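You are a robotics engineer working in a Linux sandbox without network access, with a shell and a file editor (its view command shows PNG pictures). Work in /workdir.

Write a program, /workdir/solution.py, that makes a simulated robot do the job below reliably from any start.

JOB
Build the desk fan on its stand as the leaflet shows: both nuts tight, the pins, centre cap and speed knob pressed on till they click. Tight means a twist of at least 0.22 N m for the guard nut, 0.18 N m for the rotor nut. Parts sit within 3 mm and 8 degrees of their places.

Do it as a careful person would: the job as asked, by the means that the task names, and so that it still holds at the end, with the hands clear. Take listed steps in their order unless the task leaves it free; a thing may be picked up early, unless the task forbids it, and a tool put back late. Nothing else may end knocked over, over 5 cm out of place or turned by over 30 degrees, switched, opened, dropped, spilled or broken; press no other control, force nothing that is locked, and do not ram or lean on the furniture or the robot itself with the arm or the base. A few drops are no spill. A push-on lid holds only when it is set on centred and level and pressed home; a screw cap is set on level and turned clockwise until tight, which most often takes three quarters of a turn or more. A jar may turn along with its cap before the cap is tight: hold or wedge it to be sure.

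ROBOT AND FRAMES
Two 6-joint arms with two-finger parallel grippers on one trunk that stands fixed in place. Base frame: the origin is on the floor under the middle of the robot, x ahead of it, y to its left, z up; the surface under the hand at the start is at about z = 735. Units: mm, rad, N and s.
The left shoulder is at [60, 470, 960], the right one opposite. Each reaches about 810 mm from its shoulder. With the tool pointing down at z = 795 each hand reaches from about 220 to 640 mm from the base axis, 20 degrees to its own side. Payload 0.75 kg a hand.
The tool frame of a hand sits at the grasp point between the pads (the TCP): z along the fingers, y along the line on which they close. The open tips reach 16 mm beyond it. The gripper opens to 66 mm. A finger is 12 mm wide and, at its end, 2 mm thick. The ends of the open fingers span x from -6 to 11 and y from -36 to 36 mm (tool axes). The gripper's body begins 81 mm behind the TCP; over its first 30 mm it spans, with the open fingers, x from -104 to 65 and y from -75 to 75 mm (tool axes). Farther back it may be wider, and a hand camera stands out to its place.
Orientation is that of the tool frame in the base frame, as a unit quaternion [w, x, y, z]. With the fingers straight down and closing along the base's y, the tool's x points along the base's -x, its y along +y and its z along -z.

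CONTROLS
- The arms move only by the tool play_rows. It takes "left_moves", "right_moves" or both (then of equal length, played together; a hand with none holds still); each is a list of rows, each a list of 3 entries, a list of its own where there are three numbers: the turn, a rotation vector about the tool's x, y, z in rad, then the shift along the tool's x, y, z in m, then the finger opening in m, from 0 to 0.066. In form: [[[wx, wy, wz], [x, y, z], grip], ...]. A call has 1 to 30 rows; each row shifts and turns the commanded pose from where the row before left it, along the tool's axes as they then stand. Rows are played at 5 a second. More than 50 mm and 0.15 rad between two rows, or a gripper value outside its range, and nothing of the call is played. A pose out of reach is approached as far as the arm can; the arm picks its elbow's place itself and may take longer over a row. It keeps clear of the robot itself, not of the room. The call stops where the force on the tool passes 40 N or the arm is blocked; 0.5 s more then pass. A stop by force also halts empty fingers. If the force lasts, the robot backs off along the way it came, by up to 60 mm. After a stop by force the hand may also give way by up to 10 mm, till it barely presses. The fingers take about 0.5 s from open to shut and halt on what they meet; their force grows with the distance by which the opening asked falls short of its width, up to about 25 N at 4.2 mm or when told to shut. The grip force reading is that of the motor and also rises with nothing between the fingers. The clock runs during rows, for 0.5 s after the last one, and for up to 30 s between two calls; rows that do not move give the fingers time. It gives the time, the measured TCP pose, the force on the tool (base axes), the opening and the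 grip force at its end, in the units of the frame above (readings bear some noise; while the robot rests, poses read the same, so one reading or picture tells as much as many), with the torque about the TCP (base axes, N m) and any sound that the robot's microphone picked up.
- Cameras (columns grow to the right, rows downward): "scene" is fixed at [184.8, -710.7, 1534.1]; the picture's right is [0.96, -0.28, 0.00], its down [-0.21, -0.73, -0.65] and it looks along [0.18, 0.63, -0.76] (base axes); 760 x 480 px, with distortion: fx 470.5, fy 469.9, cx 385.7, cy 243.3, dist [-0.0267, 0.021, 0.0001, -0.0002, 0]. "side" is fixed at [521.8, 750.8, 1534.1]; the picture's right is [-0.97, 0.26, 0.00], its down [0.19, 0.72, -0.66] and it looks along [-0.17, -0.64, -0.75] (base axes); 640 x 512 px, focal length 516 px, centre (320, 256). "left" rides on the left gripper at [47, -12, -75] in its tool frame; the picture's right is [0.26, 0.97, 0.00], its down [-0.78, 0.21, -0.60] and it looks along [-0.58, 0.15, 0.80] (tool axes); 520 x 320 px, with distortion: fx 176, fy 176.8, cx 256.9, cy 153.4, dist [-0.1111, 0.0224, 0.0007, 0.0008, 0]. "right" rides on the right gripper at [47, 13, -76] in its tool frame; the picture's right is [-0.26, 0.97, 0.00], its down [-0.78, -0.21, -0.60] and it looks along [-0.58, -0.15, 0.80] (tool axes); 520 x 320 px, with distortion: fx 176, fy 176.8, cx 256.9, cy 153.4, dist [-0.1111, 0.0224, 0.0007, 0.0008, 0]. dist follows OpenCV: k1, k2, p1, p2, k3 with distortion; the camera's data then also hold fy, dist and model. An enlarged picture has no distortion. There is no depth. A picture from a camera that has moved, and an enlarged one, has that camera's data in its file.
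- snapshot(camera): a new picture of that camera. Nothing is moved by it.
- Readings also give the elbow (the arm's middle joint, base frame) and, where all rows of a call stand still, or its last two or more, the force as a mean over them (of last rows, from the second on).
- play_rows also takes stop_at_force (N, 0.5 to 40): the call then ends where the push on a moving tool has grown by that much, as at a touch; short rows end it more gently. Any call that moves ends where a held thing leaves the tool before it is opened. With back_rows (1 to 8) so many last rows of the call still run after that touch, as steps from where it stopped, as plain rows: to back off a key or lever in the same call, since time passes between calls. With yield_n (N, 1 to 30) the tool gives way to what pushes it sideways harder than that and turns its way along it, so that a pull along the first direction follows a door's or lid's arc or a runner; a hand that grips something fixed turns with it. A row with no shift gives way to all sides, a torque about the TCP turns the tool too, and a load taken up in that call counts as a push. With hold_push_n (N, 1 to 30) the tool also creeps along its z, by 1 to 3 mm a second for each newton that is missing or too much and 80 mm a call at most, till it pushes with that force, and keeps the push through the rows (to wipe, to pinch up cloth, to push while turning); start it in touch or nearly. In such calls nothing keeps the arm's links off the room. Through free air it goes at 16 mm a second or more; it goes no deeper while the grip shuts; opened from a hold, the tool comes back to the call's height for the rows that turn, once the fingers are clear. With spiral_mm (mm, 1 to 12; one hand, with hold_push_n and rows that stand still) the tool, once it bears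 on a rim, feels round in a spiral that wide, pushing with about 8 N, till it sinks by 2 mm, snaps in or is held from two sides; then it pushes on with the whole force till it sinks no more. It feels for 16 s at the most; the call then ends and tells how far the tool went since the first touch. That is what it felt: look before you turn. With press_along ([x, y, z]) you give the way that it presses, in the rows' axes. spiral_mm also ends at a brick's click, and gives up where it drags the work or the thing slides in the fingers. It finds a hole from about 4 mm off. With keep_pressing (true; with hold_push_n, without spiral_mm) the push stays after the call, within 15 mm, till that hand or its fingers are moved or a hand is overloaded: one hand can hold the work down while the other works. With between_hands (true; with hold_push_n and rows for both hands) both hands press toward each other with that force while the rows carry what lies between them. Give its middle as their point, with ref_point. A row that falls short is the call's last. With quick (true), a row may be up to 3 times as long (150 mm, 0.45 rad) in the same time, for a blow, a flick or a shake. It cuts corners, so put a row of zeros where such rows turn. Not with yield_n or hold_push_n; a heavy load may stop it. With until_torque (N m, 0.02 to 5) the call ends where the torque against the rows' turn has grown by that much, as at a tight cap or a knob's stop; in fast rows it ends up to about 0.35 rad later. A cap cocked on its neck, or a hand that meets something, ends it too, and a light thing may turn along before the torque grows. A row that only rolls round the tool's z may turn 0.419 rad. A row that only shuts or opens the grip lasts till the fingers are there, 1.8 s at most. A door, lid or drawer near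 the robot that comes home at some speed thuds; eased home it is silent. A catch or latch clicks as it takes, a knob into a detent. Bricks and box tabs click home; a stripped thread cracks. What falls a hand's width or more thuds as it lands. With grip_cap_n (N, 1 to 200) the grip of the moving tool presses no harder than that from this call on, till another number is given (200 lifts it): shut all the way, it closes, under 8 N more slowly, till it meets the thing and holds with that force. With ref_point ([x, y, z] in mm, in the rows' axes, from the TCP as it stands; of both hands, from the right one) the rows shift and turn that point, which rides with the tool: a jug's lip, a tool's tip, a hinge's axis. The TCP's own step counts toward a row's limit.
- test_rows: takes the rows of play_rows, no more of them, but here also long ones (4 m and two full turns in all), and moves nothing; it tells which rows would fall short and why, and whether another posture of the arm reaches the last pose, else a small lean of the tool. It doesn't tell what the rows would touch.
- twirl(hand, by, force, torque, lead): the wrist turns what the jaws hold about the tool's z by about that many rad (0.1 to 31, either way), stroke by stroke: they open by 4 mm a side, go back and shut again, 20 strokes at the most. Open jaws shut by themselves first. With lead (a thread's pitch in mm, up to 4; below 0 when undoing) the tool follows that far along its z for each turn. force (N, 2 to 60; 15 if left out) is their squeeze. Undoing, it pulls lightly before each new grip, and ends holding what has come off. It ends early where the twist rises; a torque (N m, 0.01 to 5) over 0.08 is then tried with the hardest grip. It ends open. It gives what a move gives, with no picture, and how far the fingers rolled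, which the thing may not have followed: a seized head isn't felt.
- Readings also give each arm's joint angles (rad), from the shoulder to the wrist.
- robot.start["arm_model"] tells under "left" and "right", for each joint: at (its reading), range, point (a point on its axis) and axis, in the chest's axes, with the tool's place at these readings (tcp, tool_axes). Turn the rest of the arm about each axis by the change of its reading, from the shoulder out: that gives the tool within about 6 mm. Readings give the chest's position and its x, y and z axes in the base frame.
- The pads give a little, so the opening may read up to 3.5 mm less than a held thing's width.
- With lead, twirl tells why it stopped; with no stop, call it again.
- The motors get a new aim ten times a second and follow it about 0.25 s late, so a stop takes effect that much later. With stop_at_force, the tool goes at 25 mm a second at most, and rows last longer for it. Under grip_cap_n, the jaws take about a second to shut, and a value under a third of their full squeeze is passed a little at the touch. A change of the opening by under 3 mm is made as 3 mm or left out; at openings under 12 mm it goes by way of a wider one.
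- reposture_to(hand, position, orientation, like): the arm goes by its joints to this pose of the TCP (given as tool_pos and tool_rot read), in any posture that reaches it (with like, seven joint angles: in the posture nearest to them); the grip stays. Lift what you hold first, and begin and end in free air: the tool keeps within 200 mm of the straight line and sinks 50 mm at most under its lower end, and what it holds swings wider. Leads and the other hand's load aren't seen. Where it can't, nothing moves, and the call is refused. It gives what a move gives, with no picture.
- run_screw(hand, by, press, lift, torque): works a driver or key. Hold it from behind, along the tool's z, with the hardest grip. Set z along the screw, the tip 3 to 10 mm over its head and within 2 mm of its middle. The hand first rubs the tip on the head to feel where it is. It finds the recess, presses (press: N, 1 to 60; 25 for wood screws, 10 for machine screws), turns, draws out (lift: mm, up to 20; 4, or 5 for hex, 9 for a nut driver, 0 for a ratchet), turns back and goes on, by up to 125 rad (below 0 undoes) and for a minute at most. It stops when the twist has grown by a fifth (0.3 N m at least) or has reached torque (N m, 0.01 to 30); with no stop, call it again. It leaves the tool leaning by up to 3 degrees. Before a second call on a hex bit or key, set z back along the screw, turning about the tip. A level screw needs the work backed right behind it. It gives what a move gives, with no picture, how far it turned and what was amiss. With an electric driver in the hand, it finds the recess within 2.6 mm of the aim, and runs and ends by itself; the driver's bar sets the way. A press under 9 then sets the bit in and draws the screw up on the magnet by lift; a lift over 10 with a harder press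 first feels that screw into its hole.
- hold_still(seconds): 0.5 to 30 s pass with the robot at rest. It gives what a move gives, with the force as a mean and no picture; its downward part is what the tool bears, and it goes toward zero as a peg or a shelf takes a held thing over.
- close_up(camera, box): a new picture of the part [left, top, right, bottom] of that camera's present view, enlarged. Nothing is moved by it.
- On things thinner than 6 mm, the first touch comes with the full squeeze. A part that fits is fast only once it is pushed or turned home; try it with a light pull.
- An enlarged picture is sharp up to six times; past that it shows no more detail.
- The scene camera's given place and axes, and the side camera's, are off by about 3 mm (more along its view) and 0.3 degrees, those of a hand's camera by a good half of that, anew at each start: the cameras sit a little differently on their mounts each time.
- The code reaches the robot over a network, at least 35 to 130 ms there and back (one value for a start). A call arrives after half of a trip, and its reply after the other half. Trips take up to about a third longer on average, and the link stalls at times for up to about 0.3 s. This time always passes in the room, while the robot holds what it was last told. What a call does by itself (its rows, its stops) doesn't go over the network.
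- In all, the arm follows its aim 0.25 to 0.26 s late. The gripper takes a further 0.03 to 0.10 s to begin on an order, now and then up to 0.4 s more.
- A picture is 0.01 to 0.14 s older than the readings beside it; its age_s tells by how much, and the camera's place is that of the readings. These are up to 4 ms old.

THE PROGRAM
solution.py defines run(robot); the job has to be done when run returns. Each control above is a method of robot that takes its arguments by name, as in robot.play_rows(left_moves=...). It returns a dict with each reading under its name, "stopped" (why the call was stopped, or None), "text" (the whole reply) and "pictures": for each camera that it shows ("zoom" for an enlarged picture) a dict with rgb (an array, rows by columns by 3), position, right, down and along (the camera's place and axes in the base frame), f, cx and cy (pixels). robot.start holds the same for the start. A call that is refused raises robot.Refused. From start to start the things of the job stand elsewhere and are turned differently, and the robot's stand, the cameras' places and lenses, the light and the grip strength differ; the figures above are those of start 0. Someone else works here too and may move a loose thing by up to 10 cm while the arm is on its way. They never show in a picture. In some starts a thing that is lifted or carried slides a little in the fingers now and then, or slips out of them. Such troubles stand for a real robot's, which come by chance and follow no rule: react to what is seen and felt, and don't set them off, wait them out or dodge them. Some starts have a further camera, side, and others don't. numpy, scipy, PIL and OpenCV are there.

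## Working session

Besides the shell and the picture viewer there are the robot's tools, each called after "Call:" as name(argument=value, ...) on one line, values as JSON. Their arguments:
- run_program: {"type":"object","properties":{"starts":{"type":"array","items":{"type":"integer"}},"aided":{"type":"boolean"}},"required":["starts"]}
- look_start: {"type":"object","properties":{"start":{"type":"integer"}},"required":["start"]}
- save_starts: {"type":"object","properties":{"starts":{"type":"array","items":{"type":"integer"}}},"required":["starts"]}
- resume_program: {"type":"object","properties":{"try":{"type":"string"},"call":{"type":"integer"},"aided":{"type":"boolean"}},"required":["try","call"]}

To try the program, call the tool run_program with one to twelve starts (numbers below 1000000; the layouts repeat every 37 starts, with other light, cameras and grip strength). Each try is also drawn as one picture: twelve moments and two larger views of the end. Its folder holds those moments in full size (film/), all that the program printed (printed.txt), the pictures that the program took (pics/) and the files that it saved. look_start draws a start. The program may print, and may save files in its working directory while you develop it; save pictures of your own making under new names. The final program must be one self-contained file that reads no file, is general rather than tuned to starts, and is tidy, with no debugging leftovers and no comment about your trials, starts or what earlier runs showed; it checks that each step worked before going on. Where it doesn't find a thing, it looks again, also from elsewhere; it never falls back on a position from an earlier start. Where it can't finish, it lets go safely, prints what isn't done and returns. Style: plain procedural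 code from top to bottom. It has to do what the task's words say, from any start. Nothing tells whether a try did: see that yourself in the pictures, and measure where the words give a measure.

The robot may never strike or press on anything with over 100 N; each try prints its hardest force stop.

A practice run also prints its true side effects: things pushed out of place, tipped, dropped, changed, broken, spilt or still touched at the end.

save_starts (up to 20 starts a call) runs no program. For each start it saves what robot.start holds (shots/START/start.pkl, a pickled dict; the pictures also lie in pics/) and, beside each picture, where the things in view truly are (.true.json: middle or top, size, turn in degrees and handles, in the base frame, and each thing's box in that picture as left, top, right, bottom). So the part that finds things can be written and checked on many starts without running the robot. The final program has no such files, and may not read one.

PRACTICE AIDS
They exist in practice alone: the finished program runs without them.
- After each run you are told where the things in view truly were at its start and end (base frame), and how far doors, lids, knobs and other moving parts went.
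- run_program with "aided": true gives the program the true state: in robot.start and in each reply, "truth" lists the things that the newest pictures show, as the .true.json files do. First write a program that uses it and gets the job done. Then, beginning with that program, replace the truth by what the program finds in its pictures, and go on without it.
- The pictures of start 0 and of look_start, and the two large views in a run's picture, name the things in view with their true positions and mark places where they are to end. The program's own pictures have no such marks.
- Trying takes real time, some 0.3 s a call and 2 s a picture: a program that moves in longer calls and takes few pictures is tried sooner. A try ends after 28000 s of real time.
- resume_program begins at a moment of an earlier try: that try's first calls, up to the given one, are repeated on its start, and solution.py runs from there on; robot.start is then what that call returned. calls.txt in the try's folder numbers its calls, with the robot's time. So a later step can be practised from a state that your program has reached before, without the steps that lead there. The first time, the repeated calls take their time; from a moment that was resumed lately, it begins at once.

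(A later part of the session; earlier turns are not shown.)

```bash
cd /workdir; sed -n 1,140p runs/053_start35/log.txt | cut -c1-230
```

```text
   0.0 c0 ===== stand
   0.0 c1   see 001 left left m1.00 n118 s1  [ 0.1  0.5 -1.7] [ 0.   0.  -0.1]
   0.0 c2   see 002 right right m0.99 n118 s1  [ 0.8  1.4 -1.7] [0.1 0.  0.1]
   8.1 c14   seed stand [502.   4. 831.] 0.81 270
   8.1 c14   seed rear guard [572. 210. 778.] 0.91 717
   8.1 c14   seed front guard [600. 239. 751.] 0.14 505
   8.1 c14   seed front guard [748.  33. 751.] 0.14 649
   8.1 c14   seed front guard [ 323. -551.  751.] 0.08 641
   8.1 c14   seed front guard [787. 132. 751.] 0.34 596
   8.1 c14   seed front guard [ 742. -116.  751.] 0.25 575
   8.1 c14   seed front guard [728. 113. 751.] 0.17 630
   8.1 c14   seed front guard [ 347. -476.  751.] 0.09 630
   8.1 c24   seed front guard [ 559. -217.  751.] 0.9 655
   8.1 c25   see 003 scene stand m0.83 n344 s3  [10.2  9.  -9.9] [-0.3 -0.1  1. ]
   8.1 c26   see 004 scene rear guard m0.91 n726 s0  [ 2.1  2.  -0.7] [-0.  -0.1 -0. ]
   8.1 c27   see 005 scene front guard m0.95 n339 s0  [-3.6  2.6 -0.4] [-0.  -0.   0.2]
   8.1 c28   see 006 side stand m0.56 n757 s1 BAD [-1.7  1.   0.2] [ 0.1 -0.1 -0.3]
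   8.1 c29   see 007 side rear guard m0.93 n734 s0  [ 0.2 -1.9  3. ] [ 0.1 -0.  -0.1]
   8.1 c30   see 008 side front guard m0.88 n656 s0  [ 0.6 -0.5  0. ] [-0.  -0.  -0.1]
  25.1 c32   see 009 left stand m0.63 n339 s2  [7.  0.1 4.8] [ 1.4 -1.7 -4.5]
  25.1 c33   see 010 left front guard m0.19 n107 s0 BAD [-1.4 -0.4  0.4] [-0.  -0.  -0.3]
  25.1 c34   see 011 left rear guard m0.94 n652 s24  [-13.5   4.8  -2. ] [-0.4 -0.   3.6]
  28.5 c36   see 012 left stand m0.55 n575 s1 BAD [ 1.  -0.8 -1.3] [0.  0.1 0.3]
  28.5 c37   see 013 left front guard m0.89 n633 s3  [ 3.8  2.4 -2.7] [ 0.1 -0.   0.5]
  28.5 c38   see 014 left rear guard m0.93 n711 s1  [-0.2 -0.6 -1.1] [-0.1  0.1 -0. ]
  31.8 c40   see 015 left rear guard m0.95 n707 s2  [1.  0.3 1.3] [-0.1 -0.1  0.1]
  31.8 c41   see 016 left front guard m0.00 n0 s0 BAD [0. 0. 0.] [0. 0. 0.]
  31.8 c42   see 017 left stand m0.10 n91 s0 BAD [ 0.5 -0.  -0.3] [ 0. -0.  0.]
  40.7 c45   see 018 right stand m0.54 n303 s1 BAD [ 2.8 -6.  -9.6] [-1.   0.7 -1.8]
  40.7 c46   see 019 right front guard m0.86 n646 s2  [ -3.5 -11.5   1. ] [-2.3  0.6 -1.7]
  40.7 c47   see 020 right rear guard m0.89 n734 s0  [ 0.5 -0.2 -0.1] [-0.   0.1 -0.1]
  44.1 c49   see 021 right stand m0.53 n569 s2 BAD [ 1.2 -1.2  1.3] [ 0.1 -0.  -0.4]
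  44.1 c50   see 022 right front guard m0.88 n664 s2  [ 1.9 -0.6  1. ] [-0.1  0.1  0.1]
  44.1 c51   see 023 right rear guard m0.92 n247 s1  [-0.4 -0.3  1.2] [0.2 0.  0. ]
  47.2 c53   see 024 right front guard m0.85 n639 s1  [-1.1  0.  -0.8] [-0.2 -0.1  0.1]
  47.2 c54   see 025 right rear guard m0.00 n0 s0 BAD [0. 0. 0.] [0. 0. 0.]
  47.2 c55   see 026 right stand m0.05 n43 s0 BAD [-0.2 -0.1  0.1] [ 0.  -0.  -0.1]
  51.8 c66   seed rack [ 359. -390.  753.] 1.0 153
  51.8 c66   seed cover [353. 470. 750.] 0.99 70
  51.8 c66   seed blade [394. 334. 744.] 0.1 106
  51.8 c66   seed blade [ 388. -286.  744.] 0.81 44
  51.8 c66   seed blade [ 397. -145.  744.] 0.0 0
  51.8 c66   seed blade [317.   0. 744.] 0.97 118
  51.8 c66   seed blade [ 294. -118.  744.] 0.13 50
  51.8 c66   seed cap [393. 333. 745.] 1.0 39
  51.8 c66   seed hub [292. 127. 753.] 0.91 160
  51.8 c66   seed guard nut [385. 192. 747.] 0.99 82
  51.8 c66   seed rotor nut [491. 416. 753.] 0.96 32
  51.8 c66   seed knob [315. 273. 750.] 1.0 24
  51.8 c66   seed spacer [455. 255. 742.] 0.88 34
  51.8 c66   seed pin [ 310. -325.  741.] 0.0 0
  51.8 c66   seed pin [ 498. -385.  741.] 0.81 22
  51.8 c66   seed pin [ 313. -274.  741.] 0.0 0
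  51.8 c66   seed pin [ 424. -445.  741.] 0.85 21
  51.8 c76   seed blade [ 395. -146.  744.] 0.9 104
  51.8 c76   seed blade [ 300. -121.  744.] 0.83 97
  51.8 c76   seed pin [ 313. -273.  741.] 0.71 21
  51.8 c76   seed pin [ 310. -325.  741.] 0.95 22
  51.8 c86 CHECKPOINT survey real 91
  51.8 c86 SITE [516.31  16.29] -12 -> [ 481. -160.] -15 cost [63.43   inf 63.42] [1.62]
  51.8 c86 ASIDE front guard left cost inf [ 481. -160.  869.]
  51.8 c86 ASIDE blade 3 left cost 9.09 [298. 181. 735.]
  68.5 c88   see 027 left blade 3 m0.85 n213 s1  [ 2.1 -1.3  1.5] [-0.1 -0.1 -0.1]
  69.9 c90   see 028 left blade 3 m0.88 n223 s0  [0.2 0.1 0.2] [-0.1 -0.1  0.1]
  72.9 c92 grip blade 3 10.3 [-0.85  0.93  0.82]
  74.5 c94   see 029 left blade 3 m0.95 n137 s1  [ 0.4 -1.2  0.1] [-0.4  0.9 -0.5]
  81.5 c96   see 030 left blade 3 m0.98 n143 s0  [-0.1  0.1 -0.1] [-0.  0. -0.]
  84.6 c98 lowered [-0.54  0.15  0.74]
  85.6 c99 bear 2 [-3.3  7.5  5.4] [ 0.01 -0.03  0.01]
  86.5 c100 bear 4 [-2.9  5.6 10.8] [-0.08 -0.06  0.02]
  90.2 c104   see 031 left blade 3 m0.86 n229 s1  [-0.3 -0.   0.3] [-0.2  0.3  0.3]
  90.2 c104 ASIDE blade 2 right cost 2.53 [ 404. -317.  735.]
 100.3 c107   see 032 right blade 2 m0.97 n239 s1  [-1.7 -0.8  1. ] [-0.2 -0.1  0.5]
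 101.8 c109   see 033 right blade 2 m0.94 n259 s1  [-0.2  0.   0.3] [-0.2  0.   0.2]
 104.7 c111 grip blade 2 10.3 [ 0.55 -0.43 -0.53]
 106.2 c113   see 034 right blade 2 m0.93 n241 s0  [-0.4 -0.   0.5] [0.  0.2 0.4]
 109.4 c115   see 035 right blade 2 m0.96 n246 s0  [-0.  -0.1  0.1] [-0.1 -0.  -0.2]
 112.4 c117 lowered [ 0.88 -0.27  0.45]
 116.9 c121   see 036 right blade 2 m0.94 n253 s0  [-0.4  0.2 -0.1] [-0.1  0.1 -0.3]
 128.3 c123   see 037 right stand m0.66 n442 s2  [0.2 1.3 0.7] [0.3 0.2 0.4]
 129.9 c125   see 038 right stand m0.66 n442 s1  [-0.5 -0.3  0.2] [0.1 0.1 0.2]
 137.1 c130 grip stand 31.1 [ 0.52 -0.25  0.74]
 145.8 c132 slid tip [ 476.6 -158.1  836.4] w 30.8 F [ 10.2   7.6 -11.1] pre [ 4.6 -2.8 13.5]
 151.2 c137   see 039 scene stand m0.26 n114 s14 BAD [-9.1 -7.8 -1.3] [ 0.   0.  24.6]
 151.2 c138   see 040 side stand m0.55 n729 s2 BAD [-1.   4.  -2.9] [-0.  -0.   6.9]
 151.2 c139   see 041 right stand m0.76 n369 s1  [-0.6  0.1 -0.8] [ 0.   0.2 -3.4]
 151.2 c139 SLID [ 4.14 -2.15  0.   -0.   -0.    0.03]
 151.2 c139 COSTS 58.08720781237209 56.40759519498439
 151.2 c139 CHECKPOINT stand real 181
 151.2 c139 ===== knob
 151.2 c139 PLAN knob left cost 2.60 False [276.  35. 735.] tilt [0. 0.]
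 163.2 c142   see 042 left knob m0.93 n70 s1  [ 0.4 -2.1  0.2] [-0.1  0.1 -2.8]
 164.7 c144   see 043 left knob m0.96 n71 s0  [ 0.   0.1 -0.4] [-0.3  0.2  1.2]
 170.2 c149 grip knob 24.7 [-1.39  0.64  0.01]
 171.7 c151   see 044 left knob m0.99 n74 s1  [ 1.  -0.5  0. ] [-0.1  0.9  5. ]
 174.7 c153   see 045 left knob m0.96 n80 s0  [ 0.1  0.  -0.2] [ 0.8  0.6 -0.7]
 177.7 c155 lowered [ 0.47 -0.93  0.5 ]
 181.3 c159   see 046 left knob m0.92 n73 s0  [-0.1  0.   0.2] [-0.1  0.2  1.9]
 181.3 c159 PLAN knob right cost 0.04 True [ 444. -265.  755.] tilt [0. 0.]
 191.4 c162   see 047 right knob m0.91 n71 s4  [0.5 4.2 1.6] [-0.2  0.1 -1. ]
 192.9 c164   see 048 right knob m0.93 n72 s1  [-0.3 -0.2  0.8] [-0.1  0.3  1.3]
 198.6 c169 grip knob 24.7 [ 0.43 -1.7   0.3 ]
 200.1 c171   see 049 right knob m0.95 n75 s1  [-0.9  1.   0.8] [0.3 0.6 0.2]
 204.5 c173   see 050 right knob m0.90 n79 s0  [-0.2 -0.   0.3] [0.4 0.1 0.5]
 204.5 c174   see 051 scene stand m0.28 n64 s17 BAD [-3.9  5.7 -0.1] [ 0.   0.  -1.4]
 204.5 c175   see 052 side stand m0.39 n329 s5 BAD [-1.3  4.1 -2.4] [-0.   0.1 -9.1]
 204.5 c176   see 053 right stand m0.37 n58 s7 BAD [24.4  9.8  0.2] [ 0.  -0.1 29.7]
 204.5 c177 SEARCH stand scene old m0.07 n35 best m0.96 n65 [1.86 1.83 0.  ] lean 0
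 204.5 c177   see 054 scene stand m0.96 n65 s0  [1.9 1.8 0. ] [  0.1  -0.  -89.3]
 204.5 c178   see 055 scene stand m0.96 n135 s1  [-2.6 -2.4  2.8] [ 0.  -0.1 -0.2]
 204.5 c179   see 056 side stand m0.78 n260 s6  [-1.8  1.1 -0.9] [-0.1 -0.1 -0.1]
 204.5 c180   see 057 right stand m0.92 n126 s2  [0.6 0.5 0.5] [ 0.3 -0.3  0.1]
 204.5 c181   see 058 scene knob m0.00 n0 s0 BAD [0. 0. 0.] [0. 0. 0.]
 204.5 c182   see 059 side knob m1.00 n25 s1 BAD [-1.3  2.1 -2. ] [ 0.   0.1 -2. ]
 204.5 c183   see 060 right knob m0.94 n110 s0  [-0.1 -0.1  0.2] [-0.1  0.   0. ]
 212.8 c185   see 061 right knob m0.94 n82 s0  [0.  0.1 0.2] [ 0.1  0.2 -0.1]
 212.8 c186   see 062 scene stand m0.88 n134 s2  [-0.7 -1.1  1.3] [-0.1 -0.2 -0.2]
 212.8 c187   see 063 side stand m0.89 n772 s2  [-0.8  0.7 -0.8] [ 0.1 -0.   0.1]
 212.8 c188   see 064 right stand m0.89 n107 s2  [-0.4 -0.7  0.9] [-0.2  0.1  0.1]
 212.8 c189   see 065 scene knob m0.00 n0 s0 BAD [0. 0. 0.] [0. 0. 0.]
 212.8 c190   see 066 side knob m1.00 n19 s0 BAD [-0.7  1.4 -1.3] [ 0.1  0.1 -1. ]
 212.8 c191   see 067 right knob m0.94 n111 s0  [-0.   0.1  0.2] [-0.1  0.2  0.3]
 215.8 c193   see 068 right knob m0.94 n81 s0  [-0.  0.  0.] [0.2 0.1 1.3]
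 215.8 c194   see 069 right stand m0.91 n113 s0  [-0.2  0.   0.1] [-0.   0.1  0. ]
 220.6 c200 lined up False knob rel [  -0.68 -111.71   29.83] [  0.    0.  -30.1]
 222.2 c201 pushed knob rel [  -1.48 -111.29   28.89] [  0.2   0.5 -29.7]
 223.2 c202 bear 4 [-1.9 -1.9  8.9] [ 0.  -0.1  0. ]
 227.5 c203   < play_rows stopped in row 5 (right hand): it sank and bears again, or is held from two sides; the commanded pose is now the measured one ['the right tool went since the first touch: [-0.7, -1.5, -8.0]']
 227.5 c203 spiral knob rel [   0.37 -111.56   20.73] [  0.2   0.4 -29.7]
 227.5 c204   see 070 right knob m0.93 n80 s0  [-0.  -0.1  0.3] [0.1 0.3 2.1]
 227.5 c205   see 071 right stand m0.95 n120 s0  [-0.2 -0.6  0.1] [-0.1  0.1  0.1]
 227.5 c205 load knob rel [  -0.34 -111.56   20.83] [ -0.    0.4 -29.6] [0.64 1.13 0.43]
 228.9 c206 down knob rel [  -0.47 -111.6    21.05] [ -0.1   0.4 -29.9]
 230.2 c207 bear 7 [ 2.1  1.5 12.8] [ 0.05 -0.1  -0.29]
 231.2 c208 bear 11 [-1.7 -1.9 15.2] [-0.02 -0.18 -0.27]
 232.1 c209 bear 15 [-0.4  0.7 17.6] [-0.21 -0.14 -0.43]
 233.1 c210   < play_rows None ['heard: snap']
 233.1 c210 bear 19 [ 3.6  3.2 22.3] [-0.3  -0.52 -1.21]
 238.8 c214   see 072 scene stand m0.90 n125 s1  [-0.3 -0.3  0.9] [-0.1 -0.2 -0. ]
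 238.8 c215   see 073 side stand m0.88 n755 s2  [-0.7  1.  -1.2] [ 0.  -0.   0.2]
```

View /workdir/runs/053_start35/film.png

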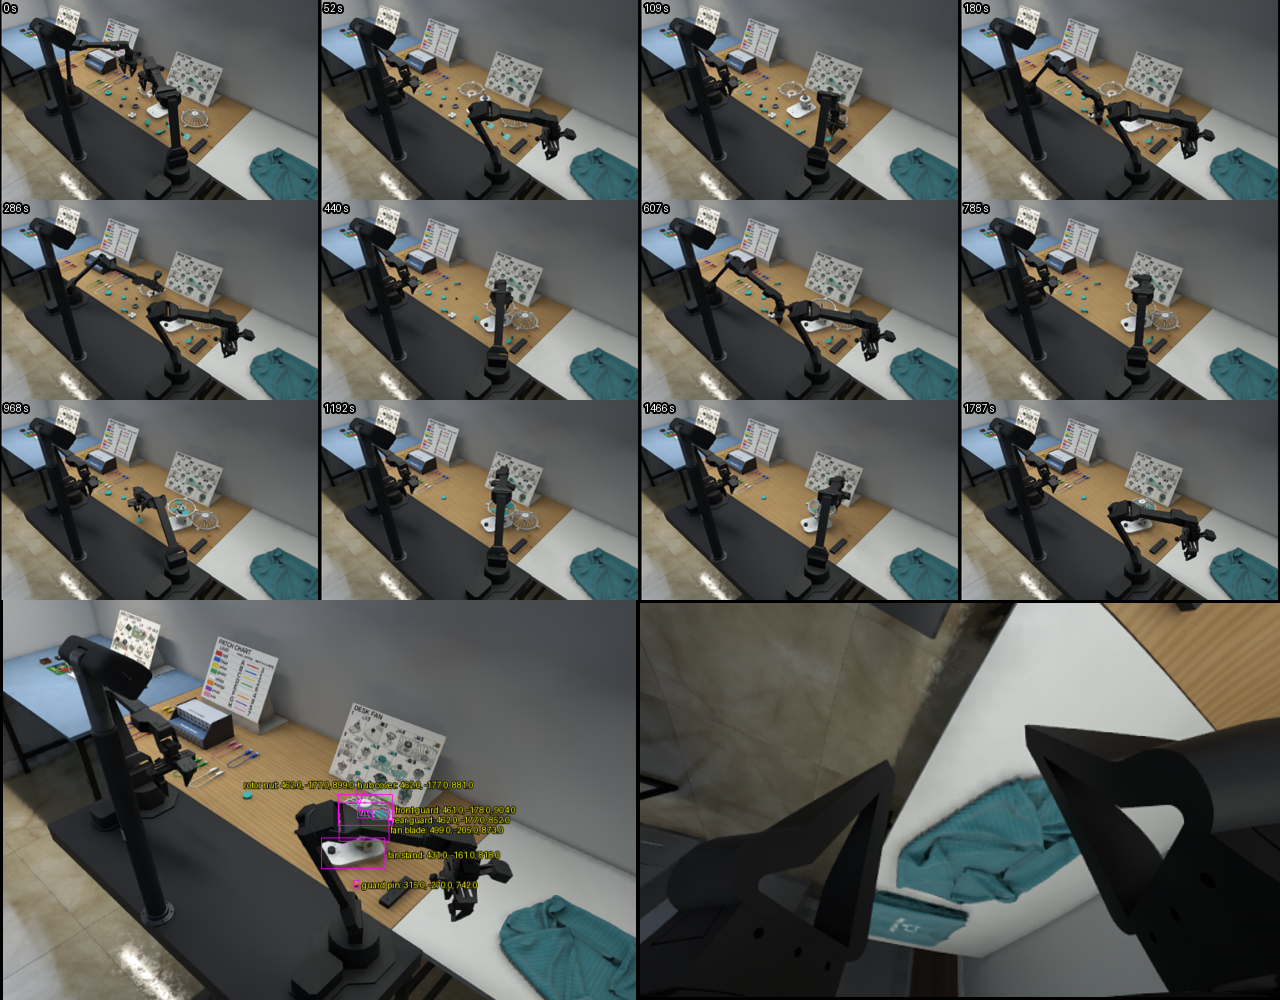

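```bash
cd /workdir; cat dev/src/55_looking.py dev/src/57_survey.py dev/src/65_finding.py
```

```text
# ---------------------------------------------------------------- looking

def shape_of(name):
    return SHAPES[NODES[name]["kind"]]


def parts():
    return [name for name, node in NODES.items() if "kind" in node]


def mounted():
    return [name for name in parts() if NODES[name]["parent"] not in (None, *HANDS)]


def corners_of(name):
    return apply(where(name), shape_of(name)["edges"][:, :3])


def whole_view(camera):
    return dict(CAMERAS[camera], pose=where(camera + " camera"))


def zoom(camera, points, margin=0.0):
    """An enlarged picture of the points and margin mm around them, or None if they are out of view."""
    view = whole_view(camera)
    depth = apply(inv(view["pose"]), points)[:, 2]
    uv = project(view, points)[depth > 20]
    if not in_view(view, uv).any():
        return None
    pad = view["f"] * margin / depth[depth > 20].min()
    low, high = np.clip(uv.min(0) - pad, 0, view["size"]), np.clip(uv.max(0) + pad, 0, view["size"])
    half = view["size"] * np.clip(((high - low) / view["size"]).max(), 1 / 6, 1) / 2
    middle = np.clip((low + high) / 2, half, view["size"] - half)
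    box = [int(round(v)) for v in (*(middle - half), *(middle + half))]
    picture = JOB.robot.close_up(camera=camera, box=box)["pictures"]["zoom"]
    return dict(view_of(picture, view["pose"]), camera=camera)


def arm_shape(hand, q):
    """The arm's links and the gripper's body, as far as they hide things from another camera."""
    shape, body = new_shape(), new_shape()
    T, points, _ = linkage(hand, q)
    for a, b, r in ((points[0] - (0, 0, 150), points[0], 70), (points[0], points[2], 55), (points[2], points[3], 40),
                    (apply(T, (0, 0, -235)), apply(T, (0, 0, -110)), 42)):
        add_tube(shape, a, b, r)
    for x0, x1, y in ((-30, 30, 76), (-106, 65, 25)):
        add_block(body, rectangle(x0, x1, -y, y, -81), (0, 0, -60))
    return joined((shape, np.eye(4)), (body, T))


def robot_parts(camera):
    """The pairs of shape and pose with which the robot may hide things from the camera."""
    return ([(finger_shape(ARMS[hand]["width"]), where(hand)) for hand in HANDS]
            + [(arm_shape(hand, ARMS[hand]["q"] + NODES[hand + " arm"]["pose"]), np.eye(4))
               for hand in HANDS if hand != camera])


def screen_for(name, view):
    """All else that may hide the part in this view."""
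    eye, target = view["pose"][:3, 3], where(name)[:3, 3]
    placed = robot_parts(view["camera"])
    for other in parts():
        X = where(other)
        share = np.clip((X[:3, 3] - target) @ (eye - target) / norm(eye - target) ** 2, 0, 1)
        sizes = sum(norm(shape_of(n)["edges"][:, :3], axis=1).max() for n in (name, other))
        if other != name and norm(target + share * (eye - target) - X[:3, 3]) < sizes:
            placed.append((shape_of(other), X))
    return joined(*placed)


def measure(name, view, drifts=(), least=0.62, shape=None):
    """Fits the part in the view and, if it is clearly there, takes that in. Where it fits badly, the part may
    have moved by one of the drifts. Gives the fit, or None."""
    if view is None:
        return None
    view["pose"] = where(view["camera"] + " camera")
    X, A = relative(name, view["camera"] + " camera")
    distance = norm(X[:3, 3] - view["pose"][:3, 3])
    sight = unit(X[:3, 3] - view["pose"][:3, 3])
    size = np.ptp((shape or shape_of(name))["edges"][:, :3], axis=0).max()
    noise = spread(0.12, max(0.15, 20 / size))
    noise[:3, :3] += np.outer(sight, sight) * (max(0.003, 0.25 / size) * distance) ** 2
    if NODES[name].get("kind") in ROUND:
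        noise[3:, 3:] += np.outer(X[:3, 2], X[:3, 2]) * 0.1 ** 2
    screen, best = None if shape else screen_for(name, view), {"match": -1}
    for drift in (np.zeros((6, 6)), *drifts):
        cov = A @ JOB.cov @ A.T + turned(drift, where(NODES[name]["parent"])[:3, :3])
        found = fit(shape or shape_of(name), X, 1.5 * cov + noise, [view], screen)
        if best["match"] < 0 or found["match"] > best["match"] + 0.05 or best["surprise"] > 30:
            best = dict(found, drift=drift)
        if best["count"] <= 25 or best["match"] > 0.8 and best["surprise"] < 30:
            break
    NODES[name]["hidden"] = best["count"] <= 25
    good = best["match"] > least and best["count"] > 25 and best["surprise"] < 40
    seen(name, view, shape or shape_of(name), best, screen, good, X)  # dev
    if good:
        loosen(name, best["drift"])
        damp = np.linalg.inv(np.eye(6) + best["info"] @ noise)
        learn(relative(name, view["camera"] + " camera")[1], damp @ best["info"], damp @ best["pull"])
    return best if good else None


def look(camera, name, *drifts, least=0.62):
    A = relative(name, camera + " camera")[1]
    doubt = np.sqrt(np.trace((A @ JOB.cov @ A.T + sum(drifts[:1]))[:3, :3]))
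    return measure(name, zoom(camera, corners_of(name), 3 + 2 * doubt), drifts, least)


def on_top(mm, deg):
    """How a thing may drift that stays on what it rests on."""
    return spread((mm, mm, 0), (0, 0, deg))


def fixed_cameras():
    return [camera for camera in CAMERAS if camera not in HANDS]


def find_own_fingers(hand):
    """Where the hand's camera sits, from the outline of the open fingers."""
    shape = dict(finger_shape(ARMS[hand]["width"]), blocks=[])
    return measure(hand, zoom(hand, apply(where(hand), shape["edges"][:, :3]), 3), (), 0.6, shape)


# ---------------------------------------------------------------- finding the parts on the table

CORNER, CELL, CELLS = np.array([150, -640]), np.array([350, 272]), (2, 5)  # the table is searched cell by cell
GRID = np.moveaxis(np.indices(CELL * CELLS), 0, -1) + CORNER
# kind: how many there are; a mark (place, ring radius, colour, radius and colour of a ring around it); yaws to try
LOOKS = {"stand": (1, (0, 0, 96), 15, "dark", 31, "white", np.arange(18) * 20),
         "rear guard": (1, (0, 0, 43), 89, "white", 116, "wood", np.arange(6) * 15),
         "front guard": (1, (0, 0, 16), 89, "white", 116, "wood", np.arange(6) * 15),
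         "rack": (1, (0, 0, 18), 14, "black", 72, "wood", np.arange(9) * 20),
         "cover": (1, (0, 0, 15), 21, "teal", 36, "wood", [0]),
         "blade": (4, (40, -5, 9), 12, "teal", 30, "wood", np.arange(12) * 30),
         "cap": (1, (0, 0, 10), 14, "teal", 26, "wood", [0]),
         "hub": (1, (0, 0, 18), 22, "white", 36, "wood", np.arange(3) * 30),
         "guard nut": (1, (0, 0, 12), 21, "grey", 34, "wood", [0]),
         "rotor nut": (1, (0, 0, 18), 9, "grey", 21, "wood", np.arange(8) * 45),
         "knob": (1, (0, 0, 15), 9, "black", 20, "wood", np.arange(8) * 45),
         "spacer": (1, (0, 0, 7), 7.5, "brass", 17, "wood", np.arange(8) * 45),
         "pin": (4, (0, 0, 6), 3.5, "orange", 14, "wood", np.arange(8) * 45)}


def grown(mask, by):
    return cv2.distanceTransform(np.uint8(~mask), cv2.DIST_L2, 3) <= by * 1.001


def top_view(camera, eye, tiles):
    """The tiles as one picture that looks straight down from the eye, with a pixel for each mm of the table."""
    points = np.dstack([GRID, np.full(GRID.shape[:2], JOB.table + 8)])
    rgb, inmost = np.zeros(points.shape, np.uint8), np.zeros(GRID.shape[:2])
    for tile in tiles:
        uv = np.float32(project(tile, points))
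        inside = np.minimum(uv, tile["size"] - 1 - uv).min(-1)
        rgb[inside > inmost] = np.maximum(cv2.remap(tile["rgb"], uv, None, cv2.INTER_LINEAR), 1)[inside > inmost]
        inmost = np.maximum(inmost, inside)
    masks = colours_in(rgb)
    bare = masks["wood"] & masks["bright"]
    if camera == "scene":
        JOB.edge = CORNER[0] + np.argmax(bare.mean(1) > 0.4 * bare.mean(1).max())
    return dict(masks, filled=grown(~bare, 2), camera=camera, rgb=rgb, size=(CELL * CELLS)[::-1], dist=None,
                pose=frame(eye, np.array([[0, 1, 0], [1, 0, 0], [0, 0, -1]])), f=eye[2] - JOB.table - 8,
                centre=(eye[:2] - CORNER)[::-1])


def scan(camera):
    view, tiles = whole_view(camera), []
    eye = view["pose"][:3, 3]
    for cell in np.ndindex(CELLS):
        (x0, y0), (x1, y1) = CORNER + CELL * cell, CORNER + CELL * cell + CELL
        corners = rectangle(x0, x1, y0, y1, JOB.table + 8)
        if camera not in HANDS or norm(corners.mean(0) - eye) < 560:
            tiles.append(zoom(camera, corners, 2))
    return top_view(camera, eye, [tile for tile in tiles if tile])


def colours_in(rgb):
    """A mask for each colour, judged against the table's wood so that the light and the camera do not matter."""
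    r, g, b = np.moveaxis(np.log(cv2.blur(np.float32(rgb), (3, 3)) + 6), -1, 0)
    warm = (r - g > 0.06) & (b - g < -0.15) & (g > 3.7)
    red, blue, light = (x - np.median(np.r_[x[warm], 0]) for x in (r - g, b - g, g))
    plain = (abs(red + 0.25) < 0.13) & (blue > 0.22) & (rgb[..., 1] > 0)
    return {"wood": (abs(red) < 0.1) & (abs(blue) < 0.18) & (light > -1.1),
            "teal": (red < -0.45) & (abs(blue - 0.32) < 0.17), "brass": (blue < -0.2) & (red < 0.3),
            "orange": (red > 0.2) & (blue < 0.05) & (blue > -2.8 * red),
            "white": plain & (light > 0.22), "dark": plain & (light < 0.22),
            "grey": plain & (abs(light + 0.15) < 0.45), "black": plain & (light < -0.35), "bright": light > -0.5}


def ring_mean(mask, radius):
    n = int(radius + 3)
    kernel = np.float32(np.maximum(2 - abs(np.hypot(*np.mgrid[-n:n + 1, -n:n + 1]) - radius), 0))
    return cv2.filter2D(np.float32(mask), -1, kernel / kernel.sum(), borderType=cv2.BORDER_CONSTANT)


def lowered(kind, X):
    """X raised or lowered till a part of this kind touches the table."""
    return raised(X, JOB.table - apply(X, SHAPES[kind]["edges"][:, :3])[:, 2].min())


def restings(kind):
    """How a part may rest on the table, the usual way first. A pin lies and the others stand."""
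    ups = np.array([(1, 0, 0) if kind == "pin" else (0, 0, 1), *FALLEN.get(kind, ())], float)
    poses = [frame(R=rot(righting(up))) for up in ups]
    return [lowered(kind, X) if lean_of(X) else upright(z=JOB.table) for X in poses]


def has_fallen(kind, X):
    return lean_of(X) > lean_of(restings(kind)[0]) + 30 * DEG


def trial_poses(kind):
    """The poses from which a part is searched for, with its mark over the origin. None has fallen before the work."""
    _, mark, *_, yaws = LOOKS[kind]
    return [upright(yaw=yaw * DEG) @ moved(X, -apply(X, mark) * (1, 1, 0))
            for X in restings(kind)[:1 if JOB.ground is None else None]
            for yaw in (yaws[:1] if kind in ROUND and abs(X[2, 2]) > 0.9 else yaws)]


def marks_in(view, kind):
    """Where the kind's mark shows in the top view, the clearest first."""
    _, mark, inner, colour, outer, around, _ = LOOKS[kind]
    z = apply(restings(kind)[0], mark)[2]
    scale = view["f"] / (view["pose"][2, 3] - z)
    inside, outside = ring_mean(view[colour], inner * scale), ring_mean(view[around], outer * scale)
    score = cv2.GaussianBlur(inside * (0.4 + outside), (0, 0), 2) + GRID @ (1e-5, 1.3e-5)  # one peak to a plateau
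    peaks = (score == cv2.dilate(score, np.ones((int(min(outer, 30)) | 1,) * 2))) & (inside > 0.4) & (outside > 0.22)
    return on_level(view, np.argwhere(peaks)[np.argsort(-score[peaks]), ::-1], z)


def pose_at(view, kind, seed, screen):
    """The best fit of a part of that kind that has its mark near the seed, if about half of it shows."""
    _, mark, *_, yaws = LOOKS[kind]
    reach, turn = (28, 28, 1.5) if kind == "rack" else (5, 5, 1.5), np.ptp(yaws[:2]) / 2.5 + 0.1
    fits = []
    for X in trial_poses(kind):
        arm = X[:3, :3] @ mark
        X, cov = frame(seed - arm, X[:3, :3]), carried(spread(reach, (0.4, 0.4, turn)), -arm)
        start = search(SHAPES[kind], X, cov, [view], screen, 400)
        found = refine(SHAPES[kind], start, X, cov * 2, [view], screen, (4, 3, 2.5, 2.5))
        shown, whole = (sample(SHAPES[kind], found["pose"], view, cover, 1.5)["P"] for cover in (screen, None))
        u, v = np.round(project(view, apply(found["pose"], shown))).astype(int).T
        filled = view["filled"][v, u].sum() / max(len(u), len(whole) / 2, 1)
        fits.append(dict(found, match=found["match"] * filled ** 2 * (0.85 if has_fallen(kind, X) else 1)))
    return max(fits, key=lambda f: f["match"] * min(f["count"], 20))


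def distinct(shape, fits, taken):
    """The fits, the best first, without those that fall on a better one or on a taken pair of shape and pose."""
    kept = []
    for found in sorted(fits, key=lambda f: -f["match"]):
        others = joined(*taken, *[(shape, f["pose"]) for f in kept])
        if np.median(distances(others, apply(found["pose"], skin_of(shape)))) > 4.5:
            kept.append(found)
    return kept


def sightings(view, kind, wanted, taken):
    """Up to so many poses of parts of that kind in the top view, apart from the taken pairs of shape and pose."""
    screen, seeds = joined(*taken, *robot_parts(view["camera"])), marks_in(view, kind)
    seeds = seeds[(distances(joined(*taken), seeds) > 4) & (seeds[:, 0] > JOB.edge - 25)]
    found = []
    for seed in seeds[:wanted + 6]:
        if all(norm(place - seed) > 20 for place in JOB.mirages + [apply(f["pose"], LOOKS[kind][1]) for f in found]):
            f = pose_at(view, kind, seed, screen)
            say("  seed", kind, seed.round(), round(f["match"], 2), round(f["count"]))  # dev
            found = distinct(SHAPES[kind], found + [f], taken) if f["match"] > 0.6 and f["count"] > 10 else found
        if sum(f["match"] > 0.8 for f in found) == wanted:
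            break
    return [f["pose"] for f in found[:wanted]]


# ---------------------------------------------------------------- surveying the table

ON_TABLE = spread((1e3, 1e3, 0.1), (0.05, 0.05, 1e3))
PATROL = ((400, -0.95), (380, -0.45), (260, -0.2), (470, -0.7), (470, -0.2), (330, 0.15), (300, -1.1))


def names_of(kind):
    count = LOOKS[kind][0]
    return [kind] if count == 1 else [f"{kind} {k + 1}" for k in range(count)]


def rest_on_table(name):
    """Takes in that the part rests on the table, in the way that is nearest to its pose."""
    X, kind = where(name), NODES[name]["kind"]
    spin = upright(yaw=-np.arctan2(X[2, 1], X[2, 0]) * (kind in ROUND))
    rest = max((Y @ spin for Y in restings(kind)), key=lambda Y: Y[2, :3] @ X[2, :3])
    tip = righting(X[:3, :3] @ rest[2, :3])
    loosen(name, spread(abs(rest[2, 3] - X[2, 3]), norm(tip) / DEG) * (norm(tip) > 6 * DEG))
    pose = frame((*X[:2, 3], rest[2, 3]), rot(tip) @ X[:3, :3])
    pin_down(name, None, pose, ON_TABLE if abs(rest[2, 2]) > 0.99 else spread((1e3, 1e3, 0.2), (2, 2, 1e3)))
    NODES[name]["rest"] = where(name)


def spotted(name, kind, X, camera):
    """Takes in that the camera has shown the part at X."""
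    eye = where(camera + " camera")
    sight = unit(apply(inv(eye), X[:3, 3]))
    cov = spread(1.5, 5)
    cov[:3, :3] += np.outer(sight, sight) * 20 ** 2
    if name not in NODES:
        add_node(name, None, X, cov, kind=kind)
    put_node(name, camera + " camera", inv(eye) @ X, cov)
    hang(name, None)
    rest_on_table(name)
    NODES[name]["unsure"] = kind in FALLEN and JOB.ground is not None


def search_near(camera, name, reach, least):
    """Searches round about for a thing on the table, with all that is on it. Gives whether it fits better in a new
    pose than in the old one."""
    X, (_, mark, *_, yaws), shape = where(name), LOOKS[NODES[name]["kind"]], shape_of(name)
    view = zoom(camera, corners_of(name), 3 * reach)
    if view is None:
        return False
    if name == "stand":
        shape = joined(*[(shape_of(other), inv(X) @ where(other)) for other in [name] + mounted()])
    middle, screen = apply(X, mark) * (1, 1, 0), joined(*robot_parts(camera))
    cov = spread((reach, reach, 1.5), (0.5, 0.5, np.ptp(yaws[:2]) / 2.5 + 0.1))
    fits = [refine(shape, X, X, spread(1.5, 1), [view], screen)]
    fits += [fit(shape, moved(Y, middle), cov, [view], screen) for Y in trial_poses(NODES[name]["kind"])]
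    worth = np.array([(found["match"] - 0.5) * min(found["count"], 120) for found in fits])
    best = fits[worth.argmax()]
    say("SEARCH", name, camera, "old m%.2f n%d" % (fits[0]["match"], fits[0]["count"]), "best m%.2f n%d" % (best["match"], best["count"]), gap(X, best["pose"])[:3], "lean %d" % (lean_of(best["pose"]) / DEG))  # dev
    seen(name, dict(view), shape, dict(best, surprise=0), screen, True, X)  # dev
    if best["match"] > least and best["count"] > 40 and worth.max() > 1.25 * worth[0]:
        spotted(name, NODES[name]["kind"], best["pose"], camera)
        return True
    return False


def top_views():
    """Views of the table, first from the fixed cameras and then from the hands; the arms keep out of them."""
    for hand in HANDS:
        park(hand)
    for camera in fixed_cameras():
        yield scan(camera)
    for (radius, heading), hand in itertools.product(PATROL, HANDS):
        park(other_hand(hand))
        travel(hand, swung(hand, radius, heading), 66)
        yield scan(hand)


def find(names):
    """Searches the table for these parts, from as many places as it takes. Gives those that it did not find."""
    missing = list(names)
    for view in top_views():
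        for kind in LOOKS:
            wanted = [name for name in names_of(kind) if name in missing]
            taken = [(shape_of(name), where(name)) for name in parts() if name not in missing]
            for name, X in zip(wanted, sightings(view, kind, len(wanted), taken) if wanted else ()):
                spotted(name, kind, X, view["camera"])
                missing.remove(name)
        if not missing:
            return []
    JOB.mirages = []
    return missing


def calibrate(hand):
    """Learns how the arm's readings err, by looking at the stand and the guards from several postures."""
    park(other_hand(hand))
    for name, turn, height in (("stand", 0.5, 220), ("stand", -0.5, 280), ("guard", 0.0, 160)):
        if name == "guard":
            name = min(("rear guard", "front guard"), key=lambda n: norm(where(n)[:3, 3] - SHOULDER[hand]))
        target = where(name)[:3, 3]
        heading = np.arctan2(*(target - SHOULDER[hand])[1::-1]) + turn
        poses = [pointing(apply(upright(*target, heading), (-back, 0, height)), heading, tilt * DEG)
                 for back, tilt in ((90, 0), (140, 10), (200, 15), (270, 25), (340, 30))]
        things = obstacles(hand, standing())
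        for T in poses:
            if arm_cost(hand, T, 0) < 1.5 and crowding(hand, T, 66, things, 0) < 0.1:
                travel(hand, T)
                for large in (name, *sorted({"stand", "rear guard", "front guard"} - {name})):
                    look(hand, large)
                break


def map_ground(view):
    """Notes where the table is bare or has only parts on it, and the leaflet's board behind them."""
    free, first = np.uint8(view["wood"]), JOB.edge - CORNER[0]
    sure = free.copy()
    for name in parts():
        outline = cv2.convexHull(np.int32(project(view, corners_of(name))))
        cv2.fillConvexPoly(free, outline, 1)
        cv2.polylines(free, [outline], True, 1, 14)
        cv2.fillConvexPoly(sure, footprint(shape_of(name), where(name)), 1)
    free = cv2.medianBlur(free, 5)
    free[:first] = 0
    bulky = cv2.morphologyEx(np.uint8((view["rgb"][..., 0] > 0) & (free == 0)), cv2.MORPH_OPEN, np.ones((25, 25)))
    bulky |= cv2.morphologyEx(bulky, cv2.MORPH_CLOSE, np.ones((1, 220))) & (1 - sure)  # where a part hides the board
    free[first + 300:] &= 1 - bulky[first + 300:]
    JOB.ground, behind = free, bulky[first + 300:, ::20]
    foot = np.where(behind.any(0) & (free[first:first + 300, ::20].mean(0) > 0.5), behind.argmax(0), np.nan)
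    for k in np.flatnonzero(abs(np.diff(foot)) < 8):
        wall = new_shape()
        add_block(wall, rectangle(0, 20, -5, 25, 0), (70, 0, 290))
        JOB.walls.append((wall, upright(JOB.edge + 300 + foot[k:k + 2].min(), CORNER[1] + 20 * k, JOB.table)))


def survey():
    for hand in HANDS:
        find_own_fingers(hand)
    large = ["stand", "rear guard", "front guard"]
    missing = find(large)
    if missing:
        raise Trouble("could not find the " + ", ".join(missing))
    for camera, name in itertools.product(fixed_cameras(), large):
        look(camera, name)
    for hand in HANDS:
        calibrate(hand)
    find([name for kind in LOOKS for name in names_of(kind) if name not in large])
    for hand in HANDS:
        park(hand)
    map_ground(scan("scene"))
```

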